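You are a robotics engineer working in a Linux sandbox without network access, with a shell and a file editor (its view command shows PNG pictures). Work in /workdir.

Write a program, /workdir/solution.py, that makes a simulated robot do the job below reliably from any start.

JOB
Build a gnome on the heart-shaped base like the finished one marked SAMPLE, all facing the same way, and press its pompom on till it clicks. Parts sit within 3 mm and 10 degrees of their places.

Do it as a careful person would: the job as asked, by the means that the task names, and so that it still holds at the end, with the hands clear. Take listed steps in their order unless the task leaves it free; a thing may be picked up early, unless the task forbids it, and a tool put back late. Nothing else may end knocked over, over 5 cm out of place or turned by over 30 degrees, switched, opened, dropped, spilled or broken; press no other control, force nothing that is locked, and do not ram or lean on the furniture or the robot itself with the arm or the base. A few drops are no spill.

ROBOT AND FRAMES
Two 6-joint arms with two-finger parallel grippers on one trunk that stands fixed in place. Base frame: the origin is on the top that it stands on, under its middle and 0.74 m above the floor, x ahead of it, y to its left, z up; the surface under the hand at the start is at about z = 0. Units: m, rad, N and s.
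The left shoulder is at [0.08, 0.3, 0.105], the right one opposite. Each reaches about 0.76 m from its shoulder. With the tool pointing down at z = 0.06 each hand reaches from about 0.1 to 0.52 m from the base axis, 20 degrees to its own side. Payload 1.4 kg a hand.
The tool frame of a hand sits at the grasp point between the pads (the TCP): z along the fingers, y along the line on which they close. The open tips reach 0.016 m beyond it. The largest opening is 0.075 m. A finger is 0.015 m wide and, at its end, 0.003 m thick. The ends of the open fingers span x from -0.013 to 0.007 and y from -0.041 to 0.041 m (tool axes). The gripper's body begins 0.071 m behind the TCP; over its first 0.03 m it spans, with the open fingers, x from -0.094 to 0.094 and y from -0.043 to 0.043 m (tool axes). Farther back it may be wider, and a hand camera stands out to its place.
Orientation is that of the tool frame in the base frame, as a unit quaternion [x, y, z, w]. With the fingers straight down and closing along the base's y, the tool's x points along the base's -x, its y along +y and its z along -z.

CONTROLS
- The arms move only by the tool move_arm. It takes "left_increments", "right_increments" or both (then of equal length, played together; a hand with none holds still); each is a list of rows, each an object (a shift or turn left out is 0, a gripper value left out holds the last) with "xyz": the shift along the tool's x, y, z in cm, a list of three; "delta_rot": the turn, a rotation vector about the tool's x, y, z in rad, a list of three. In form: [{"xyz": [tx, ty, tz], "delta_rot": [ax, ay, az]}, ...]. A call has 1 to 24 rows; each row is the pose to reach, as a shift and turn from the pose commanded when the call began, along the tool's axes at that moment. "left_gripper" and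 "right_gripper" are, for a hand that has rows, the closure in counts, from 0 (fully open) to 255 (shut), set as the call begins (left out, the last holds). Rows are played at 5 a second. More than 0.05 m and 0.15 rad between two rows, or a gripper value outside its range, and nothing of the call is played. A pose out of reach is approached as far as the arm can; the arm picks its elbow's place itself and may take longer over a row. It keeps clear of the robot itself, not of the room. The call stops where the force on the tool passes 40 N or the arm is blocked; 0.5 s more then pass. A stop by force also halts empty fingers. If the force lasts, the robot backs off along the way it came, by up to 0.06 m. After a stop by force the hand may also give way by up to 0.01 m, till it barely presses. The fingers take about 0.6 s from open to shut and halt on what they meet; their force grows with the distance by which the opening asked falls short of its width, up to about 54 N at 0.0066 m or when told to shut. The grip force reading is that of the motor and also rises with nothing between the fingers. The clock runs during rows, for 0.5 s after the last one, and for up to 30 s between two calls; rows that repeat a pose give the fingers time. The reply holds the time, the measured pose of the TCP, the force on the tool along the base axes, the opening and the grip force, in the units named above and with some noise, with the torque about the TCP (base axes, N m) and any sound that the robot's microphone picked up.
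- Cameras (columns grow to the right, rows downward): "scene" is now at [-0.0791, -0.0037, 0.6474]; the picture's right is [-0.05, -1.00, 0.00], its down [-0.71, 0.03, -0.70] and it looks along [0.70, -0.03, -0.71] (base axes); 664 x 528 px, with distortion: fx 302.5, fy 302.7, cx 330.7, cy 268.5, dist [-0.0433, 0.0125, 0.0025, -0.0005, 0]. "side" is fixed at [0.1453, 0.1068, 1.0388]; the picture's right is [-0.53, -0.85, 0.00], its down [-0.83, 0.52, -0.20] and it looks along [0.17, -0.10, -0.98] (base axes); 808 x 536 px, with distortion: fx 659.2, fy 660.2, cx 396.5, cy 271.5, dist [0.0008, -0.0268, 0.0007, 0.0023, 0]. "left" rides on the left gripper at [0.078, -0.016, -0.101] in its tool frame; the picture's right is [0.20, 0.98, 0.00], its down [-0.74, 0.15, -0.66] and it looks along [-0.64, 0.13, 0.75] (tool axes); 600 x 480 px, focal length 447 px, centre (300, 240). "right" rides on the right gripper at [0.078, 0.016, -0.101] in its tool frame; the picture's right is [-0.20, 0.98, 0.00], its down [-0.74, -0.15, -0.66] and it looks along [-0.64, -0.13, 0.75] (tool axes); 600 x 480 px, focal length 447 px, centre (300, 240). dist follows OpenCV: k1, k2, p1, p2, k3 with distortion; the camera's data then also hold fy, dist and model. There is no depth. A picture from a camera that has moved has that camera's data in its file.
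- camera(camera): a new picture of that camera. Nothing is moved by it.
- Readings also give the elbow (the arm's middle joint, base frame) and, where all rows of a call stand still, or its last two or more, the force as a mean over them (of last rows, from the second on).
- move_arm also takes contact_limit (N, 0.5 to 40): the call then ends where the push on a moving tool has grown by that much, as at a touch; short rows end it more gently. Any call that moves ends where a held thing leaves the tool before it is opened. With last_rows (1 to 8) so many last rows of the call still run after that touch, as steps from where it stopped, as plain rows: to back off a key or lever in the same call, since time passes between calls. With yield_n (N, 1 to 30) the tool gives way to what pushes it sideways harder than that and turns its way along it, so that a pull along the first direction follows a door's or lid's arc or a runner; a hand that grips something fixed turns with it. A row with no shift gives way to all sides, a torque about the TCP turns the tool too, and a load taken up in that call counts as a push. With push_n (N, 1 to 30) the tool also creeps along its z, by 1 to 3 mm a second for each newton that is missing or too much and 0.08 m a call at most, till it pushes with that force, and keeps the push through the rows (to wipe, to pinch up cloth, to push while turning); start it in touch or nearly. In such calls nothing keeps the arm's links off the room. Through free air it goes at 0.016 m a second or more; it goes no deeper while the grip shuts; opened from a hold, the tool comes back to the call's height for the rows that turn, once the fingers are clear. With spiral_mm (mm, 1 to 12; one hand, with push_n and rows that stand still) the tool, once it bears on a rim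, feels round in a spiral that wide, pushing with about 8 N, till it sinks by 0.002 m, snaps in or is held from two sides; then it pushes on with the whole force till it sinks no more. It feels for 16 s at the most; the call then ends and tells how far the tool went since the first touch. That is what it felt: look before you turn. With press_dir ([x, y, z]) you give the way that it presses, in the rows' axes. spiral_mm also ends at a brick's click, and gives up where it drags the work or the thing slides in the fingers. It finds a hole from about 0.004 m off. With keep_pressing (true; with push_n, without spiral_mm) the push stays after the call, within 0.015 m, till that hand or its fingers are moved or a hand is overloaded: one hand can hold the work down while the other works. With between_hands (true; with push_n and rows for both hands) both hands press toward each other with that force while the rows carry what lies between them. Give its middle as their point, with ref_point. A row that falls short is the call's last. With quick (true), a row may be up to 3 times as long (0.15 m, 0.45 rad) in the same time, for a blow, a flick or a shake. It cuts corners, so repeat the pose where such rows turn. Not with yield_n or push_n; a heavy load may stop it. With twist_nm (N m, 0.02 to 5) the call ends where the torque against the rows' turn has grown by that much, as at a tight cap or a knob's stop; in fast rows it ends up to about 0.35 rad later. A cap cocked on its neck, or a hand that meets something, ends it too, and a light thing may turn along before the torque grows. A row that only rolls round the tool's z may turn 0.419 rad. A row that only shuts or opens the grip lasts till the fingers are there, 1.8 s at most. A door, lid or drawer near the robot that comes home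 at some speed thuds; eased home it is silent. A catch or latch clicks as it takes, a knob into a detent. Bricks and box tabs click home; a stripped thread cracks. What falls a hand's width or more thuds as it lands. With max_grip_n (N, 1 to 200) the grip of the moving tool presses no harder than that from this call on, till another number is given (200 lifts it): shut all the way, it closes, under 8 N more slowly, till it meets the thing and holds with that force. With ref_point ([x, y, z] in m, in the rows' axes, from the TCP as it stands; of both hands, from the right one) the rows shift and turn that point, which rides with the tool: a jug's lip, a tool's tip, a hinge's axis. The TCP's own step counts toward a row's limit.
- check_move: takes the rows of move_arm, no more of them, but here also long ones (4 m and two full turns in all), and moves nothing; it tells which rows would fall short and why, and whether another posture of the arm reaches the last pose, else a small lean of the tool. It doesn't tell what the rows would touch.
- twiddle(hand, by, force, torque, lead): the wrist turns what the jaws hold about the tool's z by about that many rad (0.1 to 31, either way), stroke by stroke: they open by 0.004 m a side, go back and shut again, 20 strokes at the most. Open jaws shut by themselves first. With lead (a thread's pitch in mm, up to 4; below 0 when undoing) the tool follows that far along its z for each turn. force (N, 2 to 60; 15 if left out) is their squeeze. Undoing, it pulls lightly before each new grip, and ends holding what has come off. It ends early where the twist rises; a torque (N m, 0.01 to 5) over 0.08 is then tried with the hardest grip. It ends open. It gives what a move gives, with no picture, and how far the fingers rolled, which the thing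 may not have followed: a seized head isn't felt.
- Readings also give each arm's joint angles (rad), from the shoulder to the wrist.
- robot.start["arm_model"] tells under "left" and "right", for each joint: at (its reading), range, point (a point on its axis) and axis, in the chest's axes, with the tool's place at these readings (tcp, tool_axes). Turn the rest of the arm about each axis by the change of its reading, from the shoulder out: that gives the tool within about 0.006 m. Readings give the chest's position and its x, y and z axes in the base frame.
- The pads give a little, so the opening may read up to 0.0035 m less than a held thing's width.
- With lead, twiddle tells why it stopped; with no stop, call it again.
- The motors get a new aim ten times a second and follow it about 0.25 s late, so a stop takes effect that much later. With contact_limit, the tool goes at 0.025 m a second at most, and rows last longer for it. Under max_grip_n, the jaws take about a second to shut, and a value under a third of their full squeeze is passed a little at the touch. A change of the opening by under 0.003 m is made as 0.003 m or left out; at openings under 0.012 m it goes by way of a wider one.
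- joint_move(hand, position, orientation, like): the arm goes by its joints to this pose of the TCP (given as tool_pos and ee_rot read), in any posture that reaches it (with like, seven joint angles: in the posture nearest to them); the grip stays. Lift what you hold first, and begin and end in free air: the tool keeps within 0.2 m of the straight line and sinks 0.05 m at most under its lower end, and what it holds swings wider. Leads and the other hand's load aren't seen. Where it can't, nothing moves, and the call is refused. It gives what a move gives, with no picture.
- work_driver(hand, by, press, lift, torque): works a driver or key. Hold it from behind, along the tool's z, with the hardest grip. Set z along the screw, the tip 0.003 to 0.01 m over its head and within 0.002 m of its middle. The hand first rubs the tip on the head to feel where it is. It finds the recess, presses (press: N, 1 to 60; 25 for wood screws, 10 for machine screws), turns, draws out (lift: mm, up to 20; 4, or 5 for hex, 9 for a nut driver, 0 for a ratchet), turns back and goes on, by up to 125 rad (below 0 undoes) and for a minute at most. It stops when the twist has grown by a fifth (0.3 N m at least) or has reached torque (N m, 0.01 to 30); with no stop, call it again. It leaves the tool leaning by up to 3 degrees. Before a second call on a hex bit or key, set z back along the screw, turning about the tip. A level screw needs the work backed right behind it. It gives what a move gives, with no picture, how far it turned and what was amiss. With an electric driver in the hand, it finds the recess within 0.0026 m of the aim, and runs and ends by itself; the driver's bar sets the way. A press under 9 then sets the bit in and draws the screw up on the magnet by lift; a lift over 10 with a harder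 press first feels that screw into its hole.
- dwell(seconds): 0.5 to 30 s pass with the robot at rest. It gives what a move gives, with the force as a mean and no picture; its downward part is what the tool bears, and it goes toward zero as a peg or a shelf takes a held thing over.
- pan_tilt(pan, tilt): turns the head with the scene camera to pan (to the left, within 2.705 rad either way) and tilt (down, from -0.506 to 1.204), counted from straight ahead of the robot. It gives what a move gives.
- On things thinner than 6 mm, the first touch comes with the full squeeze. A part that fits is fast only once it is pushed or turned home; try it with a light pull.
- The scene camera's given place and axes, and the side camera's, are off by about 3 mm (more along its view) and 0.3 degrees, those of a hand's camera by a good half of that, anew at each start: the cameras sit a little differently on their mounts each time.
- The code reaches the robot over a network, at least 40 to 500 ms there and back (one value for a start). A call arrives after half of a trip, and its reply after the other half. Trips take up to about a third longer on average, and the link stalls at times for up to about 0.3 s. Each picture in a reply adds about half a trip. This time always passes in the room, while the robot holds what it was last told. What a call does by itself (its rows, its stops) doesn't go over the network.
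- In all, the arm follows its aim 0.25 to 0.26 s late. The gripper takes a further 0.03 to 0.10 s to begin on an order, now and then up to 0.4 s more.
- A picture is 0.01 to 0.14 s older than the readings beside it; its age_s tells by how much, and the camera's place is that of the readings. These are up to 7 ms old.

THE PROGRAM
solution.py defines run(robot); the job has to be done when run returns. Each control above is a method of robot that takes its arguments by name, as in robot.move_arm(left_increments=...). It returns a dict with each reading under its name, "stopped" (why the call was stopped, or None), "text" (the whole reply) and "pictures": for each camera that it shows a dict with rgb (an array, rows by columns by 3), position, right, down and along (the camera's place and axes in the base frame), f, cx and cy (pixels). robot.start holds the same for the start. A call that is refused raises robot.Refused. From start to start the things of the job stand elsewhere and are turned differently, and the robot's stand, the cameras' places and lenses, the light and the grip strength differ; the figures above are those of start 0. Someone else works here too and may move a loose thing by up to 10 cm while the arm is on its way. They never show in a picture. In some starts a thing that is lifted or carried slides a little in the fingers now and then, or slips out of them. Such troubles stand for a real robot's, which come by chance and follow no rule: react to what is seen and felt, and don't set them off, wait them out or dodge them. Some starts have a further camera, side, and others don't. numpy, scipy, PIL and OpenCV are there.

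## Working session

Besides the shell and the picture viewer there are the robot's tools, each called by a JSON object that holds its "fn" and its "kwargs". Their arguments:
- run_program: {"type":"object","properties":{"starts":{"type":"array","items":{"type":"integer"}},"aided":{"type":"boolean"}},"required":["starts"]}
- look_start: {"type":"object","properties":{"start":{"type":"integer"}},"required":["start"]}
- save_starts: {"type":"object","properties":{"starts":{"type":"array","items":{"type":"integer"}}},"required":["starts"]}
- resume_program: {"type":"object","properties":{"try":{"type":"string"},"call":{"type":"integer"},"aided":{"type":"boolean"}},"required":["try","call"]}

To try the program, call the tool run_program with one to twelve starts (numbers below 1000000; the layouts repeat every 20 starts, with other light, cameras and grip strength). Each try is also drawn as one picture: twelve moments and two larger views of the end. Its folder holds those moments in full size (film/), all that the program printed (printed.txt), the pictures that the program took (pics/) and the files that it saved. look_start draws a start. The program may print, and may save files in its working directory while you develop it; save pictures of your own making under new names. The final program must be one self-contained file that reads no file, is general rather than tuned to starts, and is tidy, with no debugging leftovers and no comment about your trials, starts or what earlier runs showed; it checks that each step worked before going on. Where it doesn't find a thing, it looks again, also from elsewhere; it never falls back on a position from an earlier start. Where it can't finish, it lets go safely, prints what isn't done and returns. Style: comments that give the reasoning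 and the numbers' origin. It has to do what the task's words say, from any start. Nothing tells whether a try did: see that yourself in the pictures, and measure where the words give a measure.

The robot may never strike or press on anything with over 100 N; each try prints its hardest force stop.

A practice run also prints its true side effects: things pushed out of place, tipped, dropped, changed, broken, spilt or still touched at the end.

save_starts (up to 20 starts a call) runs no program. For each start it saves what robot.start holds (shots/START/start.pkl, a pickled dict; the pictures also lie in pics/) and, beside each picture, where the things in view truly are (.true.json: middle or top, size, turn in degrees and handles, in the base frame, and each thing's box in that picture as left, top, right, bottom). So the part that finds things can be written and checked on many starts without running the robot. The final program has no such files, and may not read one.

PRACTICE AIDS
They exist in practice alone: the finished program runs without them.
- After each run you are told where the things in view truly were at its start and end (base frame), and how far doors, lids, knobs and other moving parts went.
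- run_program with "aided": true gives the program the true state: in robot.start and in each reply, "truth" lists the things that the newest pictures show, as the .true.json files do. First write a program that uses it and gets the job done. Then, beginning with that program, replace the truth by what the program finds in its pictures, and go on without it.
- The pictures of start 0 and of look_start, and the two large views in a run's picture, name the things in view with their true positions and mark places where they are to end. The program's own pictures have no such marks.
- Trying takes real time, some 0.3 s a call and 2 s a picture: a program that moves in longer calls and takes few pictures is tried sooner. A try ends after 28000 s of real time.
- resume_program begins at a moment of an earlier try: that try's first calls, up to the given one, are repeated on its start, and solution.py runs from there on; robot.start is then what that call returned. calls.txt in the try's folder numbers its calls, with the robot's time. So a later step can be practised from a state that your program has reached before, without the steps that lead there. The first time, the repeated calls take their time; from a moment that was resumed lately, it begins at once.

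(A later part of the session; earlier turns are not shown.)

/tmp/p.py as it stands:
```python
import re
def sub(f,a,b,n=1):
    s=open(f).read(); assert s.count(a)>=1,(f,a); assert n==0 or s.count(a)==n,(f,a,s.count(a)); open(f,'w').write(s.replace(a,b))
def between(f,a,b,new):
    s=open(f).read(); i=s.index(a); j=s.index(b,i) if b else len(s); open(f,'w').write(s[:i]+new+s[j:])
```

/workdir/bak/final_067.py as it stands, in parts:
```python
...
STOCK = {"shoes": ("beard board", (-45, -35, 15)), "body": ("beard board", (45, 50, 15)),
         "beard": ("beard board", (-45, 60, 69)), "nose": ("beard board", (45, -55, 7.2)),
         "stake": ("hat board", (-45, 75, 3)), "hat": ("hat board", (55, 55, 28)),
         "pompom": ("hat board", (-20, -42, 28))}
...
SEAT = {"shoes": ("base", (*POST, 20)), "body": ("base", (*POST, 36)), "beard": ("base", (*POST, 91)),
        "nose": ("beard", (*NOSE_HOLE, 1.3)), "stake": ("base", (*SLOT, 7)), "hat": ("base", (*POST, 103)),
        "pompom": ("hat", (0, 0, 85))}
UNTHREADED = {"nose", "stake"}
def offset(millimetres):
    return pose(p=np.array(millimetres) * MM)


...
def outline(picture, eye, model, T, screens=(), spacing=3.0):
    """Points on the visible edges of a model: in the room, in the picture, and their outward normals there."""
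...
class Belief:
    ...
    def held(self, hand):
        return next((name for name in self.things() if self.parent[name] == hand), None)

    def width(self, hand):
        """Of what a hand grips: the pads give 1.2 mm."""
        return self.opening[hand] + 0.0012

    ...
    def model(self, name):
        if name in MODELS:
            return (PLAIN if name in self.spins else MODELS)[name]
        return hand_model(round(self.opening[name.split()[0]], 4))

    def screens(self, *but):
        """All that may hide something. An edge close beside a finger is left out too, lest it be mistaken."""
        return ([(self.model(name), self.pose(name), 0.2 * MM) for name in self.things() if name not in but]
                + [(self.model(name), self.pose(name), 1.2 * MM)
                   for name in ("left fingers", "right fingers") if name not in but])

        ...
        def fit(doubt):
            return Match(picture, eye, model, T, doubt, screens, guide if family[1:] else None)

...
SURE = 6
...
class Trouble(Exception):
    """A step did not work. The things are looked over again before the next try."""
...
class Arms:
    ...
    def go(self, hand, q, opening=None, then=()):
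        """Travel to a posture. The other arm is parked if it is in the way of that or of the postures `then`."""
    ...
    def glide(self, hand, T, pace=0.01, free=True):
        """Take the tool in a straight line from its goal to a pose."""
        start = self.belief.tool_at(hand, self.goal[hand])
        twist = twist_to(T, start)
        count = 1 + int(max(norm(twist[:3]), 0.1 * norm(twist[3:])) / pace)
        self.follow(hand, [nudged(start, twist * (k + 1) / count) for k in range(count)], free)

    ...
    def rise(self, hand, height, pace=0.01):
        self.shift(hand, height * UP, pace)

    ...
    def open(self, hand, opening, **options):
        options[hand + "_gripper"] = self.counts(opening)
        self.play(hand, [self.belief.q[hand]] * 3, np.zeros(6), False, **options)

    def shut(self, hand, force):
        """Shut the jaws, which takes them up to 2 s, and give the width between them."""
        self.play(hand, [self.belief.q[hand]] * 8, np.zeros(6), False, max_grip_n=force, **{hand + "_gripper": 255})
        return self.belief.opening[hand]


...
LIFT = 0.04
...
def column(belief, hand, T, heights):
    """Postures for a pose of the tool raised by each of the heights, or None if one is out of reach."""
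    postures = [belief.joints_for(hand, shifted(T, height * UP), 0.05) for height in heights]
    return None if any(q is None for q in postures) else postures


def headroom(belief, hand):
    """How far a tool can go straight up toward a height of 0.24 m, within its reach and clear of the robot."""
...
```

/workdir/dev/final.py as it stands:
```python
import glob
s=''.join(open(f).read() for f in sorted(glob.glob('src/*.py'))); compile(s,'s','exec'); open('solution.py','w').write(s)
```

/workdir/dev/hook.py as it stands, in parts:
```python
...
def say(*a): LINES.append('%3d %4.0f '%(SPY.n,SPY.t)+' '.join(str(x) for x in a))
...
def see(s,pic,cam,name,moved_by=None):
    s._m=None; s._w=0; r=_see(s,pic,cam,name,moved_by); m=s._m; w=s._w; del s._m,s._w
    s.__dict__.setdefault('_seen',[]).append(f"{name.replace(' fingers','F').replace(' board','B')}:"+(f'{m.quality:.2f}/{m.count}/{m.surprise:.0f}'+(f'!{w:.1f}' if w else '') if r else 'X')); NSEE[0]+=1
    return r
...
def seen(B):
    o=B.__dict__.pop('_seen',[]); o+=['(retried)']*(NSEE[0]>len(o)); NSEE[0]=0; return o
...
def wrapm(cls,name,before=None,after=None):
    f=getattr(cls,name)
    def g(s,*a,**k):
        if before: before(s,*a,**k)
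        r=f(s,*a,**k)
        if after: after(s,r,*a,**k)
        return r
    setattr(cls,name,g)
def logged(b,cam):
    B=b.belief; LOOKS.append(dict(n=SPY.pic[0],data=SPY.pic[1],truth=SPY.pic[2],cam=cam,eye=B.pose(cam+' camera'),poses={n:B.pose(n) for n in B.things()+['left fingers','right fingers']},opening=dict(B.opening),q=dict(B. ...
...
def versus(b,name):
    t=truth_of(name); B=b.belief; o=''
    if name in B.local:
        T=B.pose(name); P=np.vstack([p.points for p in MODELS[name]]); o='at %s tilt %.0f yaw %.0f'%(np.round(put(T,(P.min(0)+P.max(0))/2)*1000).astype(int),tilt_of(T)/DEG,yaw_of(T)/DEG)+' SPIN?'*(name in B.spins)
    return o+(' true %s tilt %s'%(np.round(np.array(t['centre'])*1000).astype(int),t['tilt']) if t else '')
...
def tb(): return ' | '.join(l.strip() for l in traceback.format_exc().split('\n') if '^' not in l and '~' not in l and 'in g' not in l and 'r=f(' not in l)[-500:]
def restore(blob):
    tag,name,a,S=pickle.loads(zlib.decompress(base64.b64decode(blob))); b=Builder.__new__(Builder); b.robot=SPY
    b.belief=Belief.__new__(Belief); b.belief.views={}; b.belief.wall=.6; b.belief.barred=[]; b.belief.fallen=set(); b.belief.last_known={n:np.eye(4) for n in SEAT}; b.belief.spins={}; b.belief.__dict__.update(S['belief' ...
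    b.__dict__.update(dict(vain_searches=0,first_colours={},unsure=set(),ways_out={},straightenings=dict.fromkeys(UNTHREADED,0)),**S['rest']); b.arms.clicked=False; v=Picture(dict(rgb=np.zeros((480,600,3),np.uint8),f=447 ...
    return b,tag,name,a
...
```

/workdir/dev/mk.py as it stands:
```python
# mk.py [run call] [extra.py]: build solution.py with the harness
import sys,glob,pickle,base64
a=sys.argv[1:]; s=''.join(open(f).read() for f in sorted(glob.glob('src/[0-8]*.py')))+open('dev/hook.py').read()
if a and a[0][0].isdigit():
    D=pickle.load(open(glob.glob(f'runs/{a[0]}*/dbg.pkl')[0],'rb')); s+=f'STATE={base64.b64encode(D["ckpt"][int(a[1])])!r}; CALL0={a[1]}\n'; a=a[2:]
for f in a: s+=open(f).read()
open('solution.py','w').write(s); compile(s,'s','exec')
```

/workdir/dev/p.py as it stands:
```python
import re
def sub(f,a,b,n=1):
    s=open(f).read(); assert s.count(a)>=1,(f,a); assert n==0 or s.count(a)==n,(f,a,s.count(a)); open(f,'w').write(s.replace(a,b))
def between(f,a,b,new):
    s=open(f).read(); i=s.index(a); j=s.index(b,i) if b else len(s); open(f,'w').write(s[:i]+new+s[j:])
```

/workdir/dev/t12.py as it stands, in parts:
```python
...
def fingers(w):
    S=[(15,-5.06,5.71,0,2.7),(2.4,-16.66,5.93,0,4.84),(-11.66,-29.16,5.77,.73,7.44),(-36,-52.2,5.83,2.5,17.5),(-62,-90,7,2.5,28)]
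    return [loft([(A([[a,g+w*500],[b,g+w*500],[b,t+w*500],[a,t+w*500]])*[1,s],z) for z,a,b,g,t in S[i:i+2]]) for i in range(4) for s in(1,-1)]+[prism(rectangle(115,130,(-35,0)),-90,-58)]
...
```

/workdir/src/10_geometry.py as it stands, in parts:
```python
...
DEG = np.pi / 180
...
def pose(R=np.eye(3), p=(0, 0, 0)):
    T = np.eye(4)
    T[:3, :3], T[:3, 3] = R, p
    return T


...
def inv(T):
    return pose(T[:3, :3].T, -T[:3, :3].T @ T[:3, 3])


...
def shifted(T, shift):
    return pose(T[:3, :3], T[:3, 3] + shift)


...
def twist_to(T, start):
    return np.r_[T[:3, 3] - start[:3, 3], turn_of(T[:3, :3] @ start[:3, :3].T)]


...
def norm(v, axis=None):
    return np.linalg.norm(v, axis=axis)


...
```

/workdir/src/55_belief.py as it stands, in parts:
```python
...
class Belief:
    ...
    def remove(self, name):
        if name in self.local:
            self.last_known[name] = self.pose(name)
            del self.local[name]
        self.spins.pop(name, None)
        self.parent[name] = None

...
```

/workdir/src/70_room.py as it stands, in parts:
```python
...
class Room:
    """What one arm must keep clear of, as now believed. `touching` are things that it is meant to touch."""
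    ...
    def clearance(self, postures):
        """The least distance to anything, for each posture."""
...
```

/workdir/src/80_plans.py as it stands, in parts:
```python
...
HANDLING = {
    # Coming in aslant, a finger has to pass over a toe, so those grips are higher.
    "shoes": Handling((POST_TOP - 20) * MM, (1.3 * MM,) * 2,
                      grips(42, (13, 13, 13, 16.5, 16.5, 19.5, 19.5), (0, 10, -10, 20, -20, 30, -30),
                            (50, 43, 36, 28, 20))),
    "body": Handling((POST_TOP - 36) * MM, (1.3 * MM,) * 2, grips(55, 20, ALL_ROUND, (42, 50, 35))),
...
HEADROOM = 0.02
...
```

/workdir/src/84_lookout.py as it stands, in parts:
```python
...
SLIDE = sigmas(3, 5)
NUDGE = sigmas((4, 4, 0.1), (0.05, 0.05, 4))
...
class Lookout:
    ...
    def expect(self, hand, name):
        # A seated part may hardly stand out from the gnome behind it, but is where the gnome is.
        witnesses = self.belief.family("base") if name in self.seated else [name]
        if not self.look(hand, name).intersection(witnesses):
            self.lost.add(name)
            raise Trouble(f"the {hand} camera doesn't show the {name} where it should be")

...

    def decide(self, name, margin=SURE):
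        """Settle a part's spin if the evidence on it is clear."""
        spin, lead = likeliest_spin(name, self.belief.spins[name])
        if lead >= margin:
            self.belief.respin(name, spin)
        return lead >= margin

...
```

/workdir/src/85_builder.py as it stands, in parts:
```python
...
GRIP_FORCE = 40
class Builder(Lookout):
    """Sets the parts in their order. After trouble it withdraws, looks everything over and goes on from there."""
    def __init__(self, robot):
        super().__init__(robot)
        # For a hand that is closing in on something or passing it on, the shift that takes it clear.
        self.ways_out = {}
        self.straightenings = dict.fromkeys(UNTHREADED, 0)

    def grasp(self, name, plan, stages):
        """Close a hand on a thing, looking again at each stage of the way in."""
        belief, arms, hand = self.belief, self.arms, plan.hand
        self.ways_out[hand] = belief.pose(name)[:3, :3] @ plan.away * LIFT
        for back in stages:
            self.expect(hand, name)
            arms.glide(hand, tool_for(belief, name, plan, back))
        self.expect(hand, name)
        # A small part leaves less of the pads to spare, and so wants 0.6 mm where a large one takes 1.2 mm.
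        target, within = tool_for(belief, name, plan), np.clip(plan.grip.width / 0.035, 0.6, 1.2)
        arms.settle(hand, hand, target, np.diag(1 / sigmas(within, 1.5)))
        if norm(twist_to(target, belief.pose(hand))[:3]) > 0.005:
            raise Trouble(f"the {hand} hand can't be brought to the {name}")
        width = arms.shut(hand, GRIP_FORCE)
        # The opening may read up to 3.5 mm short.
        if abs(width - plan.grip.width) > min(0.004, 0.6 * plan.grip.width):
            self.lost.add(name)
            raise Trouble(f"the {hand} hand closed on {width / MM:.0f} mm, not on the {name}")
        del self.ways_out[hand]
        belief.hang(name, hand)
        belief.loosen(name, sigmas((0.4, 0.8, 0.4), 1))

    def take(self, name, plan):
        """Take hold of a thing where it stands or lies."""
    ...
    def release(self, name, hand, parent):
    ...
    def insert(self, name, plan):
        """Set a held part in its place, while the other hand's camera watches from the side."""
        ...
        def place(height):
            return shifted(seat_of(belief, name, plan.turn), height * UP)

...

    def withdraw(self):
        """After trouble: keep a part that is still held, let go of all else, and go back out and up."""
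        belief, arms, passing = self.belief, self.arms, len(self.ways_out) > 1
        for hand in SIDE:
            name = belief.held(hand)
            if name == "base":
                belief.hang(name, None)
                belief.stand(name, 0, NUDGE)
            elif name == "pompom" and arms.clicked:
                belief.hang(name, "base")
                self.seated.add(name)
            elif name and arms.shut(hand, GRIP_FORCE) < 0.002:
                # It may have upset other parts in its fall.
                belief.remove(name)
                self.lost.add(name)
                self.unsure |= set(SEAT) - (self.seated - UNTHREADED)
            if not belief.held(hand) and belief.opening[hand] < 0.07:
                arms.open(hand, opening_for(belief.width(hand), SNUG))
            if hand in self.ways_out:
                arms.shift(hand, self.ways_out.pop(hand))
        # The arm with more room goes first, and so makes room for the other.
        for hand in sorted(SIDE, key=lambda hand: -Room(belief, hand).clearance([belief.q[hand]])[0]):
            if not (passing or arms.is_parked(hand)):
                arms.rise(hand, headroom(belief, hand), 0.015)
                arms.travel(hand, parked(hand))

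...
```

```bash
cd /workdir && sed -n 96,113p runs/067_start240/calls.txt | tr '\n' '|'; echo; sed -n 66,84p runs/067_start243/calls.txt | tr '\n' '|'; echo; cat > solution.py <<'E'
def run(robot):
    s = robot.start
    print(s.get("stopped"), s.get("heard"), s["right_gripper_width"], s["right_grasp_force"], s["right_tool_pos"], s["right_wrist_force"])
    print(s["text"][:400])
    robot.camera(camera="right")
E
```

```text
96 252.8 s move_arm|97 257.9 s move_arm|98 258.1 s camera|99 259.9 s move_arm|100 260.1 s camera|101 262.2 s move_arm|102 262.4 s camera|103 265.9 s move_arm|104 266.1 s camera|105 268.4 s move_arm|106 270.9 s move_arm|107 273.4 s move_arm|108 275.9 s move_arm|109 277.1 s move_arm|110 282.7 s move_arm|111 287.2 s move_arm|112 287.4 s camera|113 292.5 s move_arm|
66 139.1 s move_arm|67 144.0 s move_arm|68 144.1 s camera|69 145.9 s move_arm|70 146.0 s camera|71 148.5 s move_arm|72 148.6 s camera|73 150.9 s move_arm|74 151.0 s camera|75 153.3 s move_arm|76 154.2 s move_arm|77 156.7 s move_arm|78 158.8 s move_arm|79 161.2 s move_arm|80 163.1 s move_arm|81 168.6 s move_arm|82 172.8 s move_arm|83 172.9 s camera|84 178.6 s move_arm|
```

{"fn": "resume_program", "kwargs": {"try": "067_start240", "call": 106}}

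```text
start 240: the program ran to its end; ended at 271 s after 1 calls; force stops 0; side effects: gnome body is still touched; picture: runs/068_start240/film.png
truly, at the start (base frame, m): gnome base middle [0.349, -0.103, 0.064], turned 28.0 degrees; gnome shoe block middle [0.297, 0.305, 0.023], turned -90.0 degrees; gnome body middle [0.395, 0.215, 0.043], turned -90.0 degrees; gnome beard middle [0.395, 0.305, 0.052], turned -90.0 degrees; gnome nose middle [0.325, 0.122, 0.013], turned 130.0 degrees; gnome hat middle [0.391, -0.445, 0.075], turned -91.0 degrees; heart stake middle [0.412, -0.345, 0.054], turned -91.0 degrees; pink pompom middle [0.292, -0.369, 0.04], turned -91.0 degrees; beard board middle [0.345, 0.26, 0.041], turned -90.0 degrees; hat board middle [0.337, -0.39, 0.014], turned -91.0 degrees; sample gnome middle [0.599, -0.162, 0.121], turned -103.0 degrees
truly, at the end (base frame, m): gnome base middle [0.351, -0.105, 0.064], turned -103.0 degrees; gnome shoe block middle [0.36, -0.093, 0.028], turned -103.0 degrees; gnome body middle [0.394, 0.213, 0.043], turned -90.0 degrees; gnome beard middle [0.395, 0.305, 0.052], turned -90.0 degrees; gnome nose middle [0.325, 0.122, 0.013], turned 130.0 degrees; gnome hat middle [0.391, -0.445, 0.075], turned -91.0 degrees; heart stake middle [0.412, -0.345, 0.054], turned -91.0 degrees; pink pompom middle [0.292, -0.369, 0.04], turned -91.0 degrees; beard board middle [0.345, 0.26, 0.041], turned -90.0 degrees; sample gnome middle [0.599, -0.162, 0.121], turned -103.0 degrees
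None None 0.0541 31.9 [0.3954, 0.2085, 0.0459] [-2.9, -5.3, -0.2]
clock: 270.9
left_tool_pos: [0.2224, 0.36, 0.2203]
left_ee_rot: [-0.144, 0.957, 0.038, 0.251]
left_wrist_force: [0.8, -0.5, 1.4]
left_mean force: [0.61, 0.21, 1.38]
left_ft_torque: [-0.02, -0.03, -0.04]
left_gripper_width: 0.075
left_grasp_force: 0.1
left_joint angles: [-0.368, -0.581, 0.0, 1.871, 1.34, 1.539, -0.061]
left_elbow: [-0.0572, 0.2549, 0.326]
right_tool_pos: [0.3954, 0.2085, 0.0459]
ri
```

{"fn": "resume_program", "kwargs": {"try": "067_start240", "call": 107}}

```text
start 240: the program ran to its end; ended at 273 s after 1 calls; force stops 0; side effects: gnome body is still touched; picture: runs/069_start240/film.png
truly, at the start (base frame, m): gnome base middle [0.349, -0.103, 0.064], turned 28.0 degrees; gnome shoe block middle [0.297, 0.305, 0.023], turned -90.0 degrees; gnome body middle [0.395, 0.215, 0.043], turned -90.0 degrees; gnome beard middle [0.395, 0.305, 0.052], turned -90.0 degrees; gnome nose middle [0.325, 0.122, 0.013], turned 130.0 degrees; gnome hat middle [0.391, -0.445, 0.075], turned -91.0 degrees; heart stake middle [0.412, -0.345, 0.054], turned -91.0 degrees; pink pompom middle [0.292, -0.369, 0.04], turned -91.0 degrees; beard board middle [0.345, 0.26, 0.041], turned -90.0 degrees; hat board middle [0.337, -0.39, 0.014], turned -91.0 degrees; sample gnome middle [0.599, -0.162, 0.121], turned -103.0 degrees
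truly, at the end (base frame, m): gnome base middle [0.351, -0.105, 0.064], turned -103.0 degrees; gnome shoe block middle [0.36, -0.093, 0.028], turned -103.0 degrees; gnome body middle [0.393, 0.211, 0.074], turned -90.0 degrees; gnome beard middle [0.395, 0.305, 0.052], turned -90.0 degrees; gnome nose middle [0.325, 0.122, 0.013], turned 130.0 degrees; gnome hat middle [0.391, -0.445, 0.075], turned -91.0 degrees; heart stake middle [0.412, -0.345, 0.054], turned -91.0 degrees; pink pompom middle [0.292, -0.369, 0.04], turned -91.0 degrees; beard board middle [0.345, 0.26, 0.041], turned -90.0 degrees; sample gnome middle [0.599, -0.162, 0.121], turned -103.0 degrees
None None 0.0541 32.1 [0.3951, 0.2053, 0.0769] [-3.0, -3.7, -2.5]
clock: 272.8
left_tool_pos: [0.2224, 0.36, 0.2203]
left_ee_rot: [-0.144, 0.957, 0.038, 0.251]
left_wrist_force: [0.8, -0.5, 1.3]
left_ft_torque: [-0.03, 0.01, -0.04]
left_gripper_width: 0.075
left_grasp_force: 0.1
left_joint angles: [-0.368, -0.581, 0.0, 1.871, 1.34, 1.539, -0.061]
left_elbow: [-0.0571, 0.255, 0.3261]
right_tool_pos: [0.3951, 0.2053, 0.0769]
right_ee_rot: [-0.374, 0.859, 0.137, 0.
```

{"fn": "resume_program", "kwargs": {"try": "067_start243", "call": 78}}

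```text
start 243: the program ran to its end; ended at 159 s after 1 calls; force stops 0; side effects: gnome body is still touched; picture: runs/070_start243/film.png
truly, at the start (base frame, m): gnome base middle [0.315, -0.006, 0.064], turned -99.0 degrees; gnome shoe block middle [0.249, 0.313, 0.023], turned -92.0 degrees; gnome body middle [0.343, 0.22, 0.043], turned -92.0 degrees; gnome beard middle [0.347, 0.31, 0.052], turned -92.0 degrees; gnome nose middle [0.292, -0.146, 0.013], turned -110.0 degrees; gnome hat middle [0.342, -0.336, 0.075], turned -71.0 degrees; heart stake middle [0.328, -0.235, 0.054], turned -71.0 degrees; pink pompom middle [0.223, -0.297, 0.04], turned -71.0 degrees; beard board middle [0.295, 0.267, 0.041], turned -92.0 degrees; sample gnome middle [0.526, -0.265, 0.121], turned -74.0 degrees; hat board middle [0.273, -0.301, 0.014], turned -71.0 degrees
truly, at the end (base frame, m): gnome base middle [0.316, -0.006, 0.064], turned -99.0 degrees; gnome shoe block middle [0.324, 0.006, 0.028], turned -99.0 degrees; gnome body middle [0.339, 0.215, 0.046], turned -89.0 degrees; gnome beard middle [0.347, 0.31, 0.052], turned -92.0 degrees; gnome nose middle [0.292, -0.146, 0.013], turned -110.0 degrees; gnome hat middle [0.342, -0.336, 0.075], turned -71.0 degrees; heart stake middle [0.328, -0.235, 0.054], turned -71.0 degrees; pink pompom middle [0.223, -0.297, 0.04], turned -71.0 degrees; beard board middle [0.295, 0.267, 0.041], turned -92.0 degrees
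stopped in row 6 (right hand): the held thing left the tool; the commanded pose is now the measured one None 0.0451 33.2 [0.3377, 0.2094, 0.0836] [-0.2, 0.5, -0.4]
clock: 158.8
left_tool_pos: [0.2188, 0.3601, 0.2199]
left_ee_rot: [-0.145, 0.958, 0.038, 0.244]
left_wrist_force: [0.6, 0.0, 0.9]
left_ft_torque: [-0.01, 0.04, 0.01]
left_gripper_width: 0.0711
left_grasp_force: 0.1
left_joint angles: [-0.379, -0.579, 0.0, 1.868, 1.358, 1.536, -0.07]
left_elbow: [-0.0561, 0.2542, 0.326]
right_tool_pos: [0.3377, 0.2094, 0.0836]
right_ee_rot: [-0.414, 0.839, 0.19, 0.
```

```bash
cd /workdir && grep -n "^def shifted" -A4 src/10_geometry.py; sed -n 1,140p src/70_room.py | grep -n "class Room" -A45 | head -80; python3 - <<'E'
import sys; sys.path.insert(0,'dev')
from p import *
f='src/85_builder.py'
sub(f,'''        self.straightenings = dict.fromkeys(UNTHREADED, 0)
''','''        # What each hand's opening read when it took hold, and how often a part has been put straight.
        self.widths, self.straightenings = {}, dict.fromkeys(UNTHREADED, 0)
''')
sub(f,'''        width = arms.shut(hand, GRIP_FORCE)
        # The opening''','''        width = self.widths[hand] = arms.shut(hand, GRIP_FORCE)
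        # The opening''')
sub(f,'''    def withdraw(self):
''','''    def put_back(self, hand):
        """Stand a part in its stock again, if the hand can as it holds it, so that it may be taken anew."""
        belief, arms, name = self.belief, self.arms, self.belief.held(hand)
        board, spot = STOCK[name]
        T = belief.pose(board) @ offset(spot) @ inv(belief.local[name])
        postures = column(belief, hand, T, (0, LIFT))
        if postures and Room(belief, hand, loaded=False).clearance(postures).min() > 0.002:
            arms.rise(hand, min(LIFT, headroom(belief, hand)))
            arms.go(hand, postures[1])
            self.expect(hand, name)
            arms.glide(hand, belief.pose(board) @ offset(spot) @ inv(belief.local[name]), 0.006, free=False)
            self.release(name, hand, board)
            belief.place(name, board, offset(spot), NUDGE)
            self.unsure.add(name)

    def withdraw(self):
''')
sub(f,'''                self.unsure |= set(SEAT) - (self.seated - UNTHREADED)
''','''                self.unsure |= set(SEAT) - (self.seated - UNTHREADED)
            elif name and abs(belief.opening[hand] - self.widths[hand]) > 0.003:
                # Body and hat taper, so the jaws may catch them again as they slip, but only near their tops.
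                self.widths[hand] = belief.opening[hand]
                if not self.find_in_hand(hand):
                    self.lost.add(name)
                elif name in ("body", "hat") and not self.ways_out:
                    self.put_back(hand)
''')
sub('src/84_lookout.py','''    def decide(self, name, margin=SURE):
''','''    def find_in_hand(self, hand):
        """Learn how far a part has slid down between the fingers. False if their camera doesn't show it."""
        belief, name, camera, fits = self.belief, self.belief.held(hand), hand + " camera", []
        picture, down = self.picture(hand), -belief.pose(hand)[2, :3]
        for depth in np.arange(0, 0.08, 0.004):
            slid = deepcopy(belief)
            slid.place(name, hand, shifted(belief.local[name], depth * down), SLIDE)
            merit = slid.see(picture, camera, name)
            shown = outline(picture, slid.pose(camera), slid.model(name), slid.pose(name), slid.screens(name))[0]
            # A short piece of outline fits by chance more easily than a long one.
            fits.append((merit * np.sqrt(len(shown)), slid.local[name]))
        score, local = max(fits, key=lambda fit: fit[0])
        if score:
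            belief.place(name, hand, local, SLIDE)
        return score > 0

    def decide(self, name, margin=SURE):
''')
sub('dev/hook.py','ways_out={},','ways_out={},widths={},')
E
cat > dev/s_slide.py <<'E'
# emulate a slip that the jaws catch again: regrip higher without telling the belief; ROUNDS per part, at the lift or in mid-carry
ROUNDS={'body':[(0.033,0),(0.033,1),(0.022,0)],'hat':[(0.05,0),(0.025,1),(0.012,0),(0.065,1)]}
_pick=Builder.pick
def pick(b,name,plan):
    B,A,hand=b.belief,b.arms,plan.hand
    if not ROUNDS.get(name) or name in B.fallen: return _pick(b,name,plan)
    d,far=ROUNDS[name].pop(0); b.take(name,plan); w=B.opening[hand]
    A.open(hand,B.width(hand)+0.006); A.rise(hand,d,0.006); A.shut(hand,GRIP_FORCE); A.rise(hand,0.005)
    if far:
        A.rise(hand,0.05); T=B.pose(hand); A.glide(hand,shifted(T,np.r_[0.3*(B.pose('base')[:2,3]-T[:2,3]),0.04]))
    OLD[0]=B.local[name].copy(); say('== SLID',name,hand,d*1000,'far'*far,'w %.1f -> %.1f'%(w*1000,B.opening[hand]*1000))
    raise Trouble('slid')
OLD=[None]
Builder.pick=pick
def a_fih(b,r,hand):
    B=b.belief; n=B.held(hand); logged(b,hand); LOOKS[-1]['before']=zlib.compress(BEFORE[0]); e=twist_to(B.local[n],OLD[0]) if OLD[0] is not None else np.zeros(6); R=B.pose(hand)[:3,:3]
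    say('== IN HAND',r,R@e[:3]*1000,R@e[3:]/DEG,versus(b,n)); seen(B)
wrapm(Builder,'find_in_hand',b_look,a_fih)
wrapm(Builder,'put_back',after=lambda b,r,h:say('== PUT BACK, held now',b.belief.held(h)))
E
python3 dev/mk.py dev/s_slide.py; awk 'length>120' src/*.py | wc -l
```

```text
64:def shifted(T, shift):
65-    return pose(T[:3, :3], T[:3, 3] + shift)
66-
67-
68-def nudged(T, twist):
57:class Room:
58-    """What one arm must keep clear of, as now believed. `touching` are things that it is meant to touch."""
59-
60-    def __init__(self, belief, hand, opening=None, touching=(), loaded=True, other_q=None):
61-        self.belief, self.hand, other = belief, hand, OTHER[hand]
62-        self.own = self.cloud(hand, belief.opening[hand] if opening is None else opening, loaded)
63-        other_q = belief.q[other] if other_q is None else other_q
64-        self.other = np.vstack([spheres_at(belief.tool_at(other, other_q), self.cloud(other, belief.opening[other])),
65-                                link_spheres(other, other_q)])
66-        # The robot stops its arms short of each other by itself, so these keep 12 mm more.
67-        self.other = np.vstack([self.other + [0, 0, 0, 0.012], MAST])
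68-        self.outposts = self.other[self.other[:, 3] > 0.03]
69-        # An arm may always leave the posture that it is in, and go to its parking place.
70-        self.barred = [q for whose, q in belief.barred
71-                       if whose == hand and min(abs(q - safe).max() for safe in (belief.q[hand], parked(hand))) > 0.1]
72-        self.things = [(MODELS[name], inv(belief.pose(name))) for name in belief.things()
73-                       if belief.root(name) is None and name not in touching]
74-
75-    def cloud(self, hand, opening, loaded=True):
76-        back = inv(self.belief.pose(hand))
77-        return np.vstack([hand_spheres(hand, round(opening, 3))]
78-                         + [spheres_at(back @ self.belief.pose(name), surface(name))
79-                            for name in self.belief.family(hand)[1:] if loaded])
80-
81-    def clearance(self, postures):
82-        """The least distance to anything, for each posture."""
83-        hands = np.array([spheres_at(self.belief.tool_at(self.hand, q), self.own) for q in postures])
84-        links = np.array([link_spheres(self.hand, q) for q in postures])
85-        own_arm = np.array([gap(np.vstack([hand, link[:5]]), link[11:]).min() for hand, link in zip(hands, links)])
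86-        for q in self.barred:
87-            own_arm[abs(np.array(postures) - q).max(1) < 0.08] = -0.01
88-        spheres = np.concatenate([hands, links[:, :11]], 1).reshape(-1, 4)
89-        points = spheres[:, :3]
90-        free = np.min([points[:, 2], FARTHEST - points[:, 0], self.belief.wall - points[:, 1]], 0)
91-        for model, back in self.things:
92-            local = put(back, points)
93-            near = np.flatnonzero(norm(local[:, :2], 1) < 0.2)
94-            for piece in model:
95-                if isinstance(piece, Solid):
96-                    free[near] = np.minimum(free[near], piece.distance(local[near]))
97-        free -= spheres[:, 3]
98-        near = np.flatnonzero(gap(spheres, self.outposts) < 0.13)
99-        free[near] = np.minimum(free[near], gap(spheres[near], self.other))
100-        return np.minimum(free.reshape(len(postures), -1).min(1), own_arm)
101-
102-    def sweep(self, start, end):
0
```

{"fn": "run_program", "kwargs": {"starts": [82,86,87,60], "aided": true}}

```text
start 82: the program ran to its end; ended at 1020 s after 527 calls; force stops 0; side effects: none; picture: runs/071_start82/film.png
truly, at the start (base frame, m): gnome base middle [0.307, -0.056, 0.064], turned -55.0 degrees; gnome shoe block middle [0.247, 0.355, 0.023], turned -90.0 degrees; gnome body middle [0.345, 0.265, 0.043], turned -90.0 degrees; gnome beard middle [0.345, 0.355, 0.052], turned -90.0 degrees; gnome nose middle [0.488, 0.102, 0.013], turned -131.0 degrees; gnome hat middle [0.311, -0.402, 0.075], turned -100.0 degrees; heart stake middle [0.347, -0.306, 0.054], turned -100.0 degrees; pink pompom middle [0.225, -0.311, 0.04], turned -100.0 degrees; beard board middle [0.295, 0.31, 0.041], turned -90.0 degrees; hat board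 middle [0.266, -0.338, 0.014], turned -100.0 degrees; sample gnome middle [0.54, -0.18, 0.121], turned -80.0 degrees
truly, at the end (base frame, m): gnome base middle [0.31, -0.056, 0.064], turned -81.0 degrees; gnome shoe block middle [0.313, -0.041, 0.028], turned -81.0 degrees; gnome body middle [0.326, -0.039, 0.064], turned -83.0 degrees; gnome beard middle [0.316, -0.041, 0.074], turned -81.0 degrees; gnome nose middle [0.293, -0.045, 0.105], turned -156.0 degrees; gnome hat middle [0.326, -0.039, 0.15], turned -81.0 degrees; heart stake middle [0.348, -0.102, 0.058], turned -81.0 degrees; pink pompom middle [0.326, -0.039, 0.2], turned -81.0 degrees; hat board middle [0.266, -0.338, 0.014], turned -100.0 degrees; beard board middle [0.294, 0.31, 0.041], turned -90.0 degrees; sample gnome middle [0.54, -0.18, 0.121], turned -80.0 degrees
100  212 TROUBLE slid
132  288 TROUBLE slid
164  361 TROUBLE slid
342  675 TROUBLE slid
372  734 TROUBLE slid
400  791 TROUBLE slid
430  854 TROUBLE slid
527 1020 == END None

start 86: the program ran to its end; ended at 926 s after 485 calls; force stops 0; side effects: none; picture: runs/071_start86/film.png
truly, at the start (base frame, m): gnome base middle [0.31, 0.026, 0.064], turned -123.0 degrees; gnome shoe block middle [0.297, 0.405, 0.023], turned -90.0 degrees; gnome body middle [0.395, 0.315, 0.043], turned -90.0 degrees; gnome beard middle [0.395, 0.405, 0.052], turned -90.0 degrees; gnome nose middle [0.29, 0.315, 0.02], turned -90.0 degrees; gnome hat middle [0.369, -0.281, 0.075], turned -97.0 degrees; heart stake middle [0.402, -0.184, 0.054], turned -97.0 degrees; pink pompom middle [0.28, -0.193, 0.04], turned -97.0 degrees; beard board middle [0.345, 0.36, 0.041], turned -90.0 degrees; hat board middle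 [0.322, -0.219, 0.014], turned -97.0 degrees; sample gnome middle [0.6, -0.15, 0.121], turned -98.0 degrees
truly, at the end (base frame, m): gnome base middle [0.309, 0.027, 0.064], turned -96.0 degrees; gnome shoe block middle [0.316, 0.04, 0.028], turned -96.0 degrees; gnome body middle [0.329, 0.039, 0.064], turned -93.0 degrees; gnome beard middle [0.319, 0.04, 0.074], turned -96.0 degrees; gnome nose middle [0.295, 0.043, 0.105], turned -114.0 degrees; gnome hat middle [0.328, 0.039, 0.15], turned -96.0 degrees; heart stake middle [0.334, -0.028, 0.058], turned -95.0 degrees; pink pompom middle [0.328, 0.039, 0.2], turned -80.0 degrees; beard board middle [0.345, 0.36, 0.041], turned -90.0 degrees; hat board middle [0.322, -0.219, 0.014], turned -97.0 degrees
 65  139 TROUBLE slid
 98  210 TROUBLE slid
126  267 TROUBLE slid
328  613 TROUBLE slid
359  677 TROUBLE slid
392  747 TROUBLE slid
485  926 == END None

start 87: the program ran to its end; ended at 726 s after 385 calls; force stops 0; side effects: none; picture: runs/071_start87/film.png
truly, at the start (base frame, m): gnome base middle [0.305, -0.038, 0.064], turned -158.0 degrees; gnome shoe block middle [0.247, 0.255, 0.023], turned -90.0 degrees; gnome body middle [0.345, 0.165, 0.043], turned -90.0 degrees; gnome beard middle [0.345, 0.255, 0.052], turned -90.0 degrees; gnome nose middle [0.13, -0.036, 0.013], turned -146.0 degrees; gnome hat middle [0.342, -0.411, 0.075], turned -58.0 degrees; heart stake middle [0.306, -0.316, 0.054], turned -58.0 degrees; pink pompom middle [0.217, -0.4, 0.04], turned -58.0 degrees; hat board middle [0.266, -0.393, 0.014], turned -58.0 degrees; beard board middle [0.295, 0.21, 0.041], turned -90.0 degrees; sample gnome middle [0.557, -0.306, 0.121], turned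 -88.0 degrees
truly, at the end (base frame, m): gnome base middle [0.306, -0.037, 0.064], turned -88.0 degrees; gnome shoe block middle [0.311, -0.023, 0.028], turned -88.0 degrees; gnome body middle [0.324, -0.022, 0.064], turned -84.0 degrees; gnome beard middle [0.315, -0.023, 0.074], turned -88.0 degrees; gnome nose middle [0.291, -0.024, 0.105], turned 172.0 degrees; gnome hat middle [0.324, -0.022, 0.15], turned -88.0 degrees; heart stake middle [0.338, -0.088, 0.058], turned -88.0 degrees; pink pompom middle [0.324, -0.022, 0.2], turned 47.0 degrees; hat board middle [0.266, -0.393, 0.014], turned -58.0 degrees; beard board middle [0.295, 0.21, 0.041], turned -90.0 degrees; sample gnome middle [0.557, -0.306, 0.121], turned -88.0 degrees
 87  195 TROUBLE the right camera doesn't show the body where it should be
277  529 TROUBLE slid
385  726 == END None

start 60: the program ran to its end; ended at 1109 s after 588 calls; force stops 0; side effects: none; picture: runs/071_start60/film.png
truly, at the start (base frame, m): gnome base middle [0.349, -0.103, 0.064], turned 28.0 degrees; gnome shoe block middle [0.297, 0.305, 0.023], turned -90.0 degrees; gnome body middle [0.395, 0.215, 0.043], turned -90.0 degrees; gnome beard middle [0.395, 0.305, 0.052], turned -90.0 degrees; gnome nose middle [0.325, 0.122, 0.013], turned 130.0 degrees; gnome hat middle [0.391, -0.445, 0.075], turned -91.0 degrees; heart stake middle [0.412, -0.345, 0.054], turned -91.0 degrees; pink pompom middle [0.292, -0.369, 0.04], turned -91.0 degrees; beard board middle [0.345, 0.26, 0.041], turned -90.0 degrees; hat board middle [0.337, -0.39, 0.014], turned -91.0 degrees; sample gnome middle [0.599, -0.162, 0.121], turned -103.0 degrees
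truly, at the end (base frame, m): gnome base middle [0.361, -0.095, 0.064], turned -107.0 degrees; gnome shoe block middle [0.371, -0.083, 0.028], turned -107.0 degrees; gnome body middle [0.383, -0.087, 0.064], turned -110.0 degrees; gnome beard middle [0.373, -0.083, 0.074], turned -108.0 degrees; gnome nose middle [0.351, -0.076, 0.105], turned 81.0 degrees; gnome hat middle [0.383, -0.087, 0.15], turned -107.0 degrees; heart stake middle [0.375, -0.153, 0.058], turned -107.0 degrees; pink pompom middle [0.383, -0.087, 0.2], turned -49.0 degrees; hat board middle [0.337, -0.389, 0.014], turned -91.0 degrees; beard board middle [0.345, 0.26, 0.041], turned -90.0 degrees
 commanded pose is now the measured one
146  371 TROUBLE slid
149  381 !! stopped in row 3 (right hand): the held thing left the tool; the commanded pose is now the measured one 
149  381 TROUBLE the right arm was stopped: stopped in row 3 (right hand): the held thing left the tool; the commanded pose is now the measured one
393  770 TROUBLE slid
396  779 !! stopped in row 3 (right hand): the held thing left the tool; the commanded pose is now the measured one 
396  779 TROUBLE the right arm was stopped: stopped in row 3 (right hand): the held thing left the tool; the commanded pose is now the measured one
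430  845 TROUBLE slid
460  903 TROUBLE slid
491  963 TROUBLE slid
588 1109 == END None
```

```bash
cd /workdir; for d in runs/071_*; do echo "# $d"; grep -h "SLID\|IN HAND\|PUT BACK\|TROUBLE\|Traceback\|lay down\|identified\|hand over\|== set \(body\|hat\)" $d/log.txt | grep -v "TROUBLE slid" | sed 's/== //; s/  */ /g' | cut -c1-150; done
```

```text
# runs/071_start60
 25 68 identified True at [334 118 11] tilt 1 yaw -0 SPIN? true [325 122 13] tilt 0
 59 143 TROUBLE the left arm was stopped: stopped in row 5 (left hand): the held thing left the tool; the commanded pose is now the measured one
 84 220 identified False true [308 310 23] tilt 0
 88 257 identified True at [315 309 23] tilt 0 yaw -133 true [308 310 23] tilt 0
146 371 SLID body right 33.0 w 54.1 -> 44.9
148 374 IN HAND True [ -0.7 -1.1 -35.9] [-0.5 0.2 0.5] at [402 210 43] tilt 1 yaw -89 true [394 212 43] tilt 1
148 374 PUT BACK, held now body
149 381 TROUBLE the right arm was stopped: stopped in row 3 (right hand): the held thing left the tool; the commanded pose is now the measured one
170 435 identified True at [398 208 43] tilt 1 yaw -89 true [392 210 43] tilt 0
212 506 set body
393 770 SLID hat right 50.0 w 45.5 -> 18.7
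395 772 IN HAND True [ 3.4 3.4 -56.3] [-3.3 3.9 -3.4] at [ 402 -441 76] tilt 5 yaw -94 true [ 396 -441 76] tilt 2
396 779 TROUBLE the right arm was stopped: stopped in row 3 (right hand): the held thing left the tool; the commanded pose is now the measured one
398 781 IN HAND True [ 2.6 3.5 -77.5] [-2.0 2.3 -4.5] at [ 398 -441 77] tilt 3 yaw -95 true [ 395 -440 76] tilt 0
404 793 PUT BACK, held now None
430 845 SLID hat right 25.0 far w 45.1 -> 34.8
432 847 IN HAND True [ -1.2 -1.2 -24.7] [ 0.4 -0.2 1.4] at [ 383 -341 166] tilt 1 yaw -90 true [ 379 -339 165] tilt 1
438 862 PUT BACK, held now None
460 903 SLID hat right 12.0 w 45.3 -> 41.6
462 906 IN HAND True [ 0.8 -0.2 -11.1] [-0.0 -0.5 1.5] at [ 395 -446 77] tilt 0 yaw -85 true [ 391 -445 77] tilt 0
468 918 PUT BACK, held now None
491 963 SLID hat right 65.0 far w 44.7 -> 17.6
493 966 IN HAND True [ 0.1 2.5 -64.5] [ 1.4 -2.2 -1.3] at [ 382 -341 166] tilt 2 yaw -90 true [ 377 -340 165] tilt 1
499 980 PUT BACK, held now None
543 1044 set hat
# runs/071_start82
 25 75 identified True at [492 101 13] tilt 3 yaw 137 true [488 102 13] tilt 0
100 212 SLID body right 33.0 w 54.1 -> 45.7
102 214 IN HAND True [ 0.7 -1.1 -32.2] [-3.3 4.6 -1.3] at [347 261 44] tilt 7 yaw -91 true [344 260 43] tilt 0
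108 230 PUT BACK, held now None
132 288 SLID body right 33.0 far w 54.1 -> 45.4
134 290 IN HAND True [ 1.1 -2.2 -33.3] [-2.3 5.1 4.7] at [340 166 123] tilt 8 yaw -87 true [337 166 122] tilt 2
140 306 PUT BACK, held now None
164 361 SLID body right 22.0 w 54.0 -> 49.7
166 364 IN HAND True [ 1.6 -0.6 -20.4] [ 1.0 -0.9 1.7] at [350 260 44] tilt 1 yaw -91 true [348 260 43] tilt 0
172 380 PUT BACK, held now None
219 465 set body
342 675 SLID hat right 50.0 w 44.6 -> 23.5
344 677 IN HAND True [ 0.3 2.1 -50.9] [0.3 1.8 2.1] at [ 313 -398 76] tilt 2 yaw -98 true [ 308 -399 75] tilt 1
350 691 PUT BACK, held now None
372 734 SLID hat right 25.0 far w 44.2 -> 34.8
374 736 IN HAND True [ -0.4 1.8 -25.0] [ 0.8 -0.2 0.4] at [ 308 -295 166] tilt 1 yaw -104 true [ 307 -296 165] tilt 2
380 753 PUT BACK, held now None
400 791 SLID hat right 12.0 w 44.3 -> 40.5
402 794 IN HAND True [ 0.6 0.9 -12.6] [ 0.4 -0.5 0.2] at [ 310 -401 78] tilt 1 yaw -102 true [ 308 -401 78] tilt 1
408 808 PUT BACK, held now None
430 854 SLID hat right 65.0 far w 44.7 -> 15.9
432 857 IN HAND True [ 3.2 3.5 -68.3] [ 1.1 -2.5 1.8] at [ 311 -296 162] tilt 3 yaw -101 true [ 308 -297 161] tilt 2
438 873 PUT BACK, held now None
483 943 set hat
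# runs/071_start86
 65 139 SLID body left 33.0 w 53.8 -> 45.7
 67 142 IN HAND True [ -1.3 0.9 -33.7] [ 0.1 0.1 -1.1] at [396 310 43] tilt 1 yaw -93 true [391 316 43] tilt 1
 73 158 PUT BACK, held now None
 98 210 SLID body left 33.0 far w 53.8 -> 45.7
100 212 IN HAND True [ -1.1 0.0 -33.5] [-0.0 0.2 -0.3] at [368 224 132] tilt 2 yaw -90 true [364 228 132] tilt 2
106 230 PUT BACK, held now None
126 267 SLID body left 22.0 w 53.8 -> 48.6
128 270 IN HAND True [ 0.4 0.3 -22.0] [ 0.0 0.1 -3.2] at [395 311 44] tilt 1 yaw -93 true [389 315 43] tilt 1
134 286 PUT BACK, held now None
174 354 set body
328 613 SLID hat right 50.0 w 44.5 -> 24.5
330 616 IN HAND True [ 1.1 0.1 -48.3] [-0.2 2.6 -1.3] at [ 362 -287 76] tilt 4 yaw -100 true [ 365 -281 75] tilt 1
336 630 PUT BACK, held now None
359 677 SLID hat right 25.0 far w 44.6 -> 35.5
361 680 IN HAND True [ -0.2 0.5 -25.1] [0.6 0.1 0.1] at [ 344 -195 165] tilt 1 yaw -99 true [ 349 -189 165] tilt 1
367 697 PUT BACK, held now None
392 747 SLID hat right 12.0 w 44.5 -> 41.6
419 796 set hat
# runs/071_start87
 26 78 identified True at [133 -36 13] tilt 3 yaw -1 true [130 -36 13] tilt 0
 87 195 TROUBLE the right camera doesn't show the body where it should be
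 96 222 identified True at [265 204 43] tilt 1 yaw -93 true [262 205 43] tilt 0
138 296 set body
277 529 SLID hat right 50.0 w 44.2 -> 24.0
279 531 IN HAND True [ 1.6 0.3 -49.1] [-1.5 1.4 -0.1] at [ 347 -411 81] tilt 2 yaw -59 true [ 345 -413 80] tilt 0
279 531 PUT BACK, held now hat
283 545 hand over hat left cost 0.0 w 44 az 150 pitch 162 (world pitch 163) turn None
302 586 hand over hat right cost 0.0 w 44 az 45 pitch 46 (world pitch 73) turn 0.0
343 651 set hat
```

```bash
cd /workdir && python3 - <<'E'
import sys; sys.path.insert(0,'dev')
from p import *
f='src/85_builder.py'
between(f,'    def put_back(self, hand):','    def withdraw(self):','''    def put_back(self, hand):
        """Stand a part in its stock again, if the hand can as it holds it, so that it may be taken anew."""
        belief, arms, name = self.belief, self.arms, self.belief.held(hand)
        board, spot = STOCK[name]

        def tool():
            return belief.pose(board) @ offset(spot) @ inv(belief.local[name])

        if norm(twist_to(tool(), belief.pose(hand))[:3]) > HEADROOM:
            postures = column(belief, hand, tool(), (0, HEADROOM))
            if not postures or Room(belief, hand, loaded=False).clearance(postures).min() < 0.002:
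                return
            arms.rise(hand, headroom(belief, hand), 0.015)
            arms.go(hand, postures[1])
            self.expect(hand, name)
        arms.glide(hand, tool(), 0.006, free=False)
        self.release(name, hand, board)
        belief.place(name, board, offset(spot), NUDGE)
        self.unsure.add(name)

    def check_hold(self, hand):
        """Feel whether a part is still held as it was taken, and if not, deal with its slip."""
        belief, name = self.belief, self.belief.held(hand)
        before, width = self.widths[hand], self.arms.shut(hand, GRIP_FORCE)
        # Jaws that have lost a part may have closed on the 9 mm post instead of on nothing.
        if width < min(0.011, before / 2):
            belief.remove(name)
            self.lost.add(name)
            # It may have upset other parts in its fall.
            self.unsure |= set(SEAT) - (self.seated - UNTHREADED)
        elif abs(width - before) > 0.002:
            # Body and hat taper, so the jaws may catch them again as they slip, but only near their tops.
            self.widths[hand] = width
            self.find_in_hand(hand)
            if name in {"body", "hat"} - self.lost and not self.ways_out:
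                self.put_back(hand)

''')
between(f,'''            elif name and arms.shut(hand, GRIP_FORCE) < 0.002:''','''            if not belief.held(hand) and belief.opening[hand] < 0.07:''','''            elif name:
                self.check_hold(hand)
''')
g='src/84_lookout.py'
sub(g,'''down between the fingers. False if their camera doesn't show it."""''','''down between the fingers. It is lost if their camera doesn't show it."""''')
sub(g,'''            belief.place(name, hand, local, SLIDE)
        return score > 0
''','''            belief.place(name, hand, local, SLIDE)
            self.lost.discard(name)
        else:
            self.lost.add(name)
''')
E
sed -i "s/say('== IN HAND',r,/say('== IN HAND',n not in b.lost,/; s/^ROUNDS=.*/ROUNDS={'body':[(0.033,0),(0.033,1)],'hat':[(0.05,0),(0.012,0),(0.04,1)]}/" dev/s_slide.py
cat >> dev/s_slide.py <<'E'
# and a slip while threaded: the part falls down the post and the jaws close on the post
THREADED={'shoes','body','beard','hat'}
_enter=Builder.enter
def enter(b,name,hand,place):
    _enter(b,name,hand,place); B,A=b.belief,b.arms
    if name in THREADED:
        THREADED.discard(name); low=dict(shoes=0.05,body=0.045,beard=0.02,hat=0.01)[name]
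        A.glide(hand,place(HANDLING[name].entry-low)@inv(B.local[name]),0.006,free=False)
        w=B.opening[hand]; A.open(hand,w+0.012); A.shut(hand,GRIP_FORCE); OLD[0]=B.local[name].copy()
        say('== SLID on post',name,'w %.1f -> %.1f'%(w*1000,B.opening[hand]*1000)); raise Trouble('slid')
Builder.enter=enter
E
sed -n '/def withdraw/,/def work/p' src/85_builder.py; python3 dev/mk.py dev/s_slide.py; awk 'length>120' src/*.py | wc -l
```

```text
    def withdraw(self):
        """After trouble: keep a part that is still held, let go of all else, and go back out and up."""
        belief, arms, passing = self.belief, self.arms, len(self.ways_out) > 1
        for hand in SIDE:
            name = belief.held(hand)
            if name == "base":
                belief.hang(name, None)
                belief.stand(name, 0, NUDGE)
            elif name == "pompom" and arms.clicked:
                belief.hang(name, "base")
                self.seated.add(name)
            elif name:
                self.check_hold(hand)
            if not belief.held(hand) and belief.opening[hand] < 0.07:
                arms.open(hand, opening_for(belief.width(hand), SNUG))
            if hand in self.ways_out:
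                arms.shift(hand, self.ways_out.pop(hand))
        # The arm with more room goes first, and so makes room for the other.
        for hand in sorted(SIDE, key=lambda hand: -Room(belief, hand).clearance([belief.q[hand]])[0]):
            if not (passing or arms.is_parked(hand)):
                arms.rise(hand, headroom(belief, hand), 0.015)
                arms.travel(hand, parked(hand))

    def work(self):
0
```

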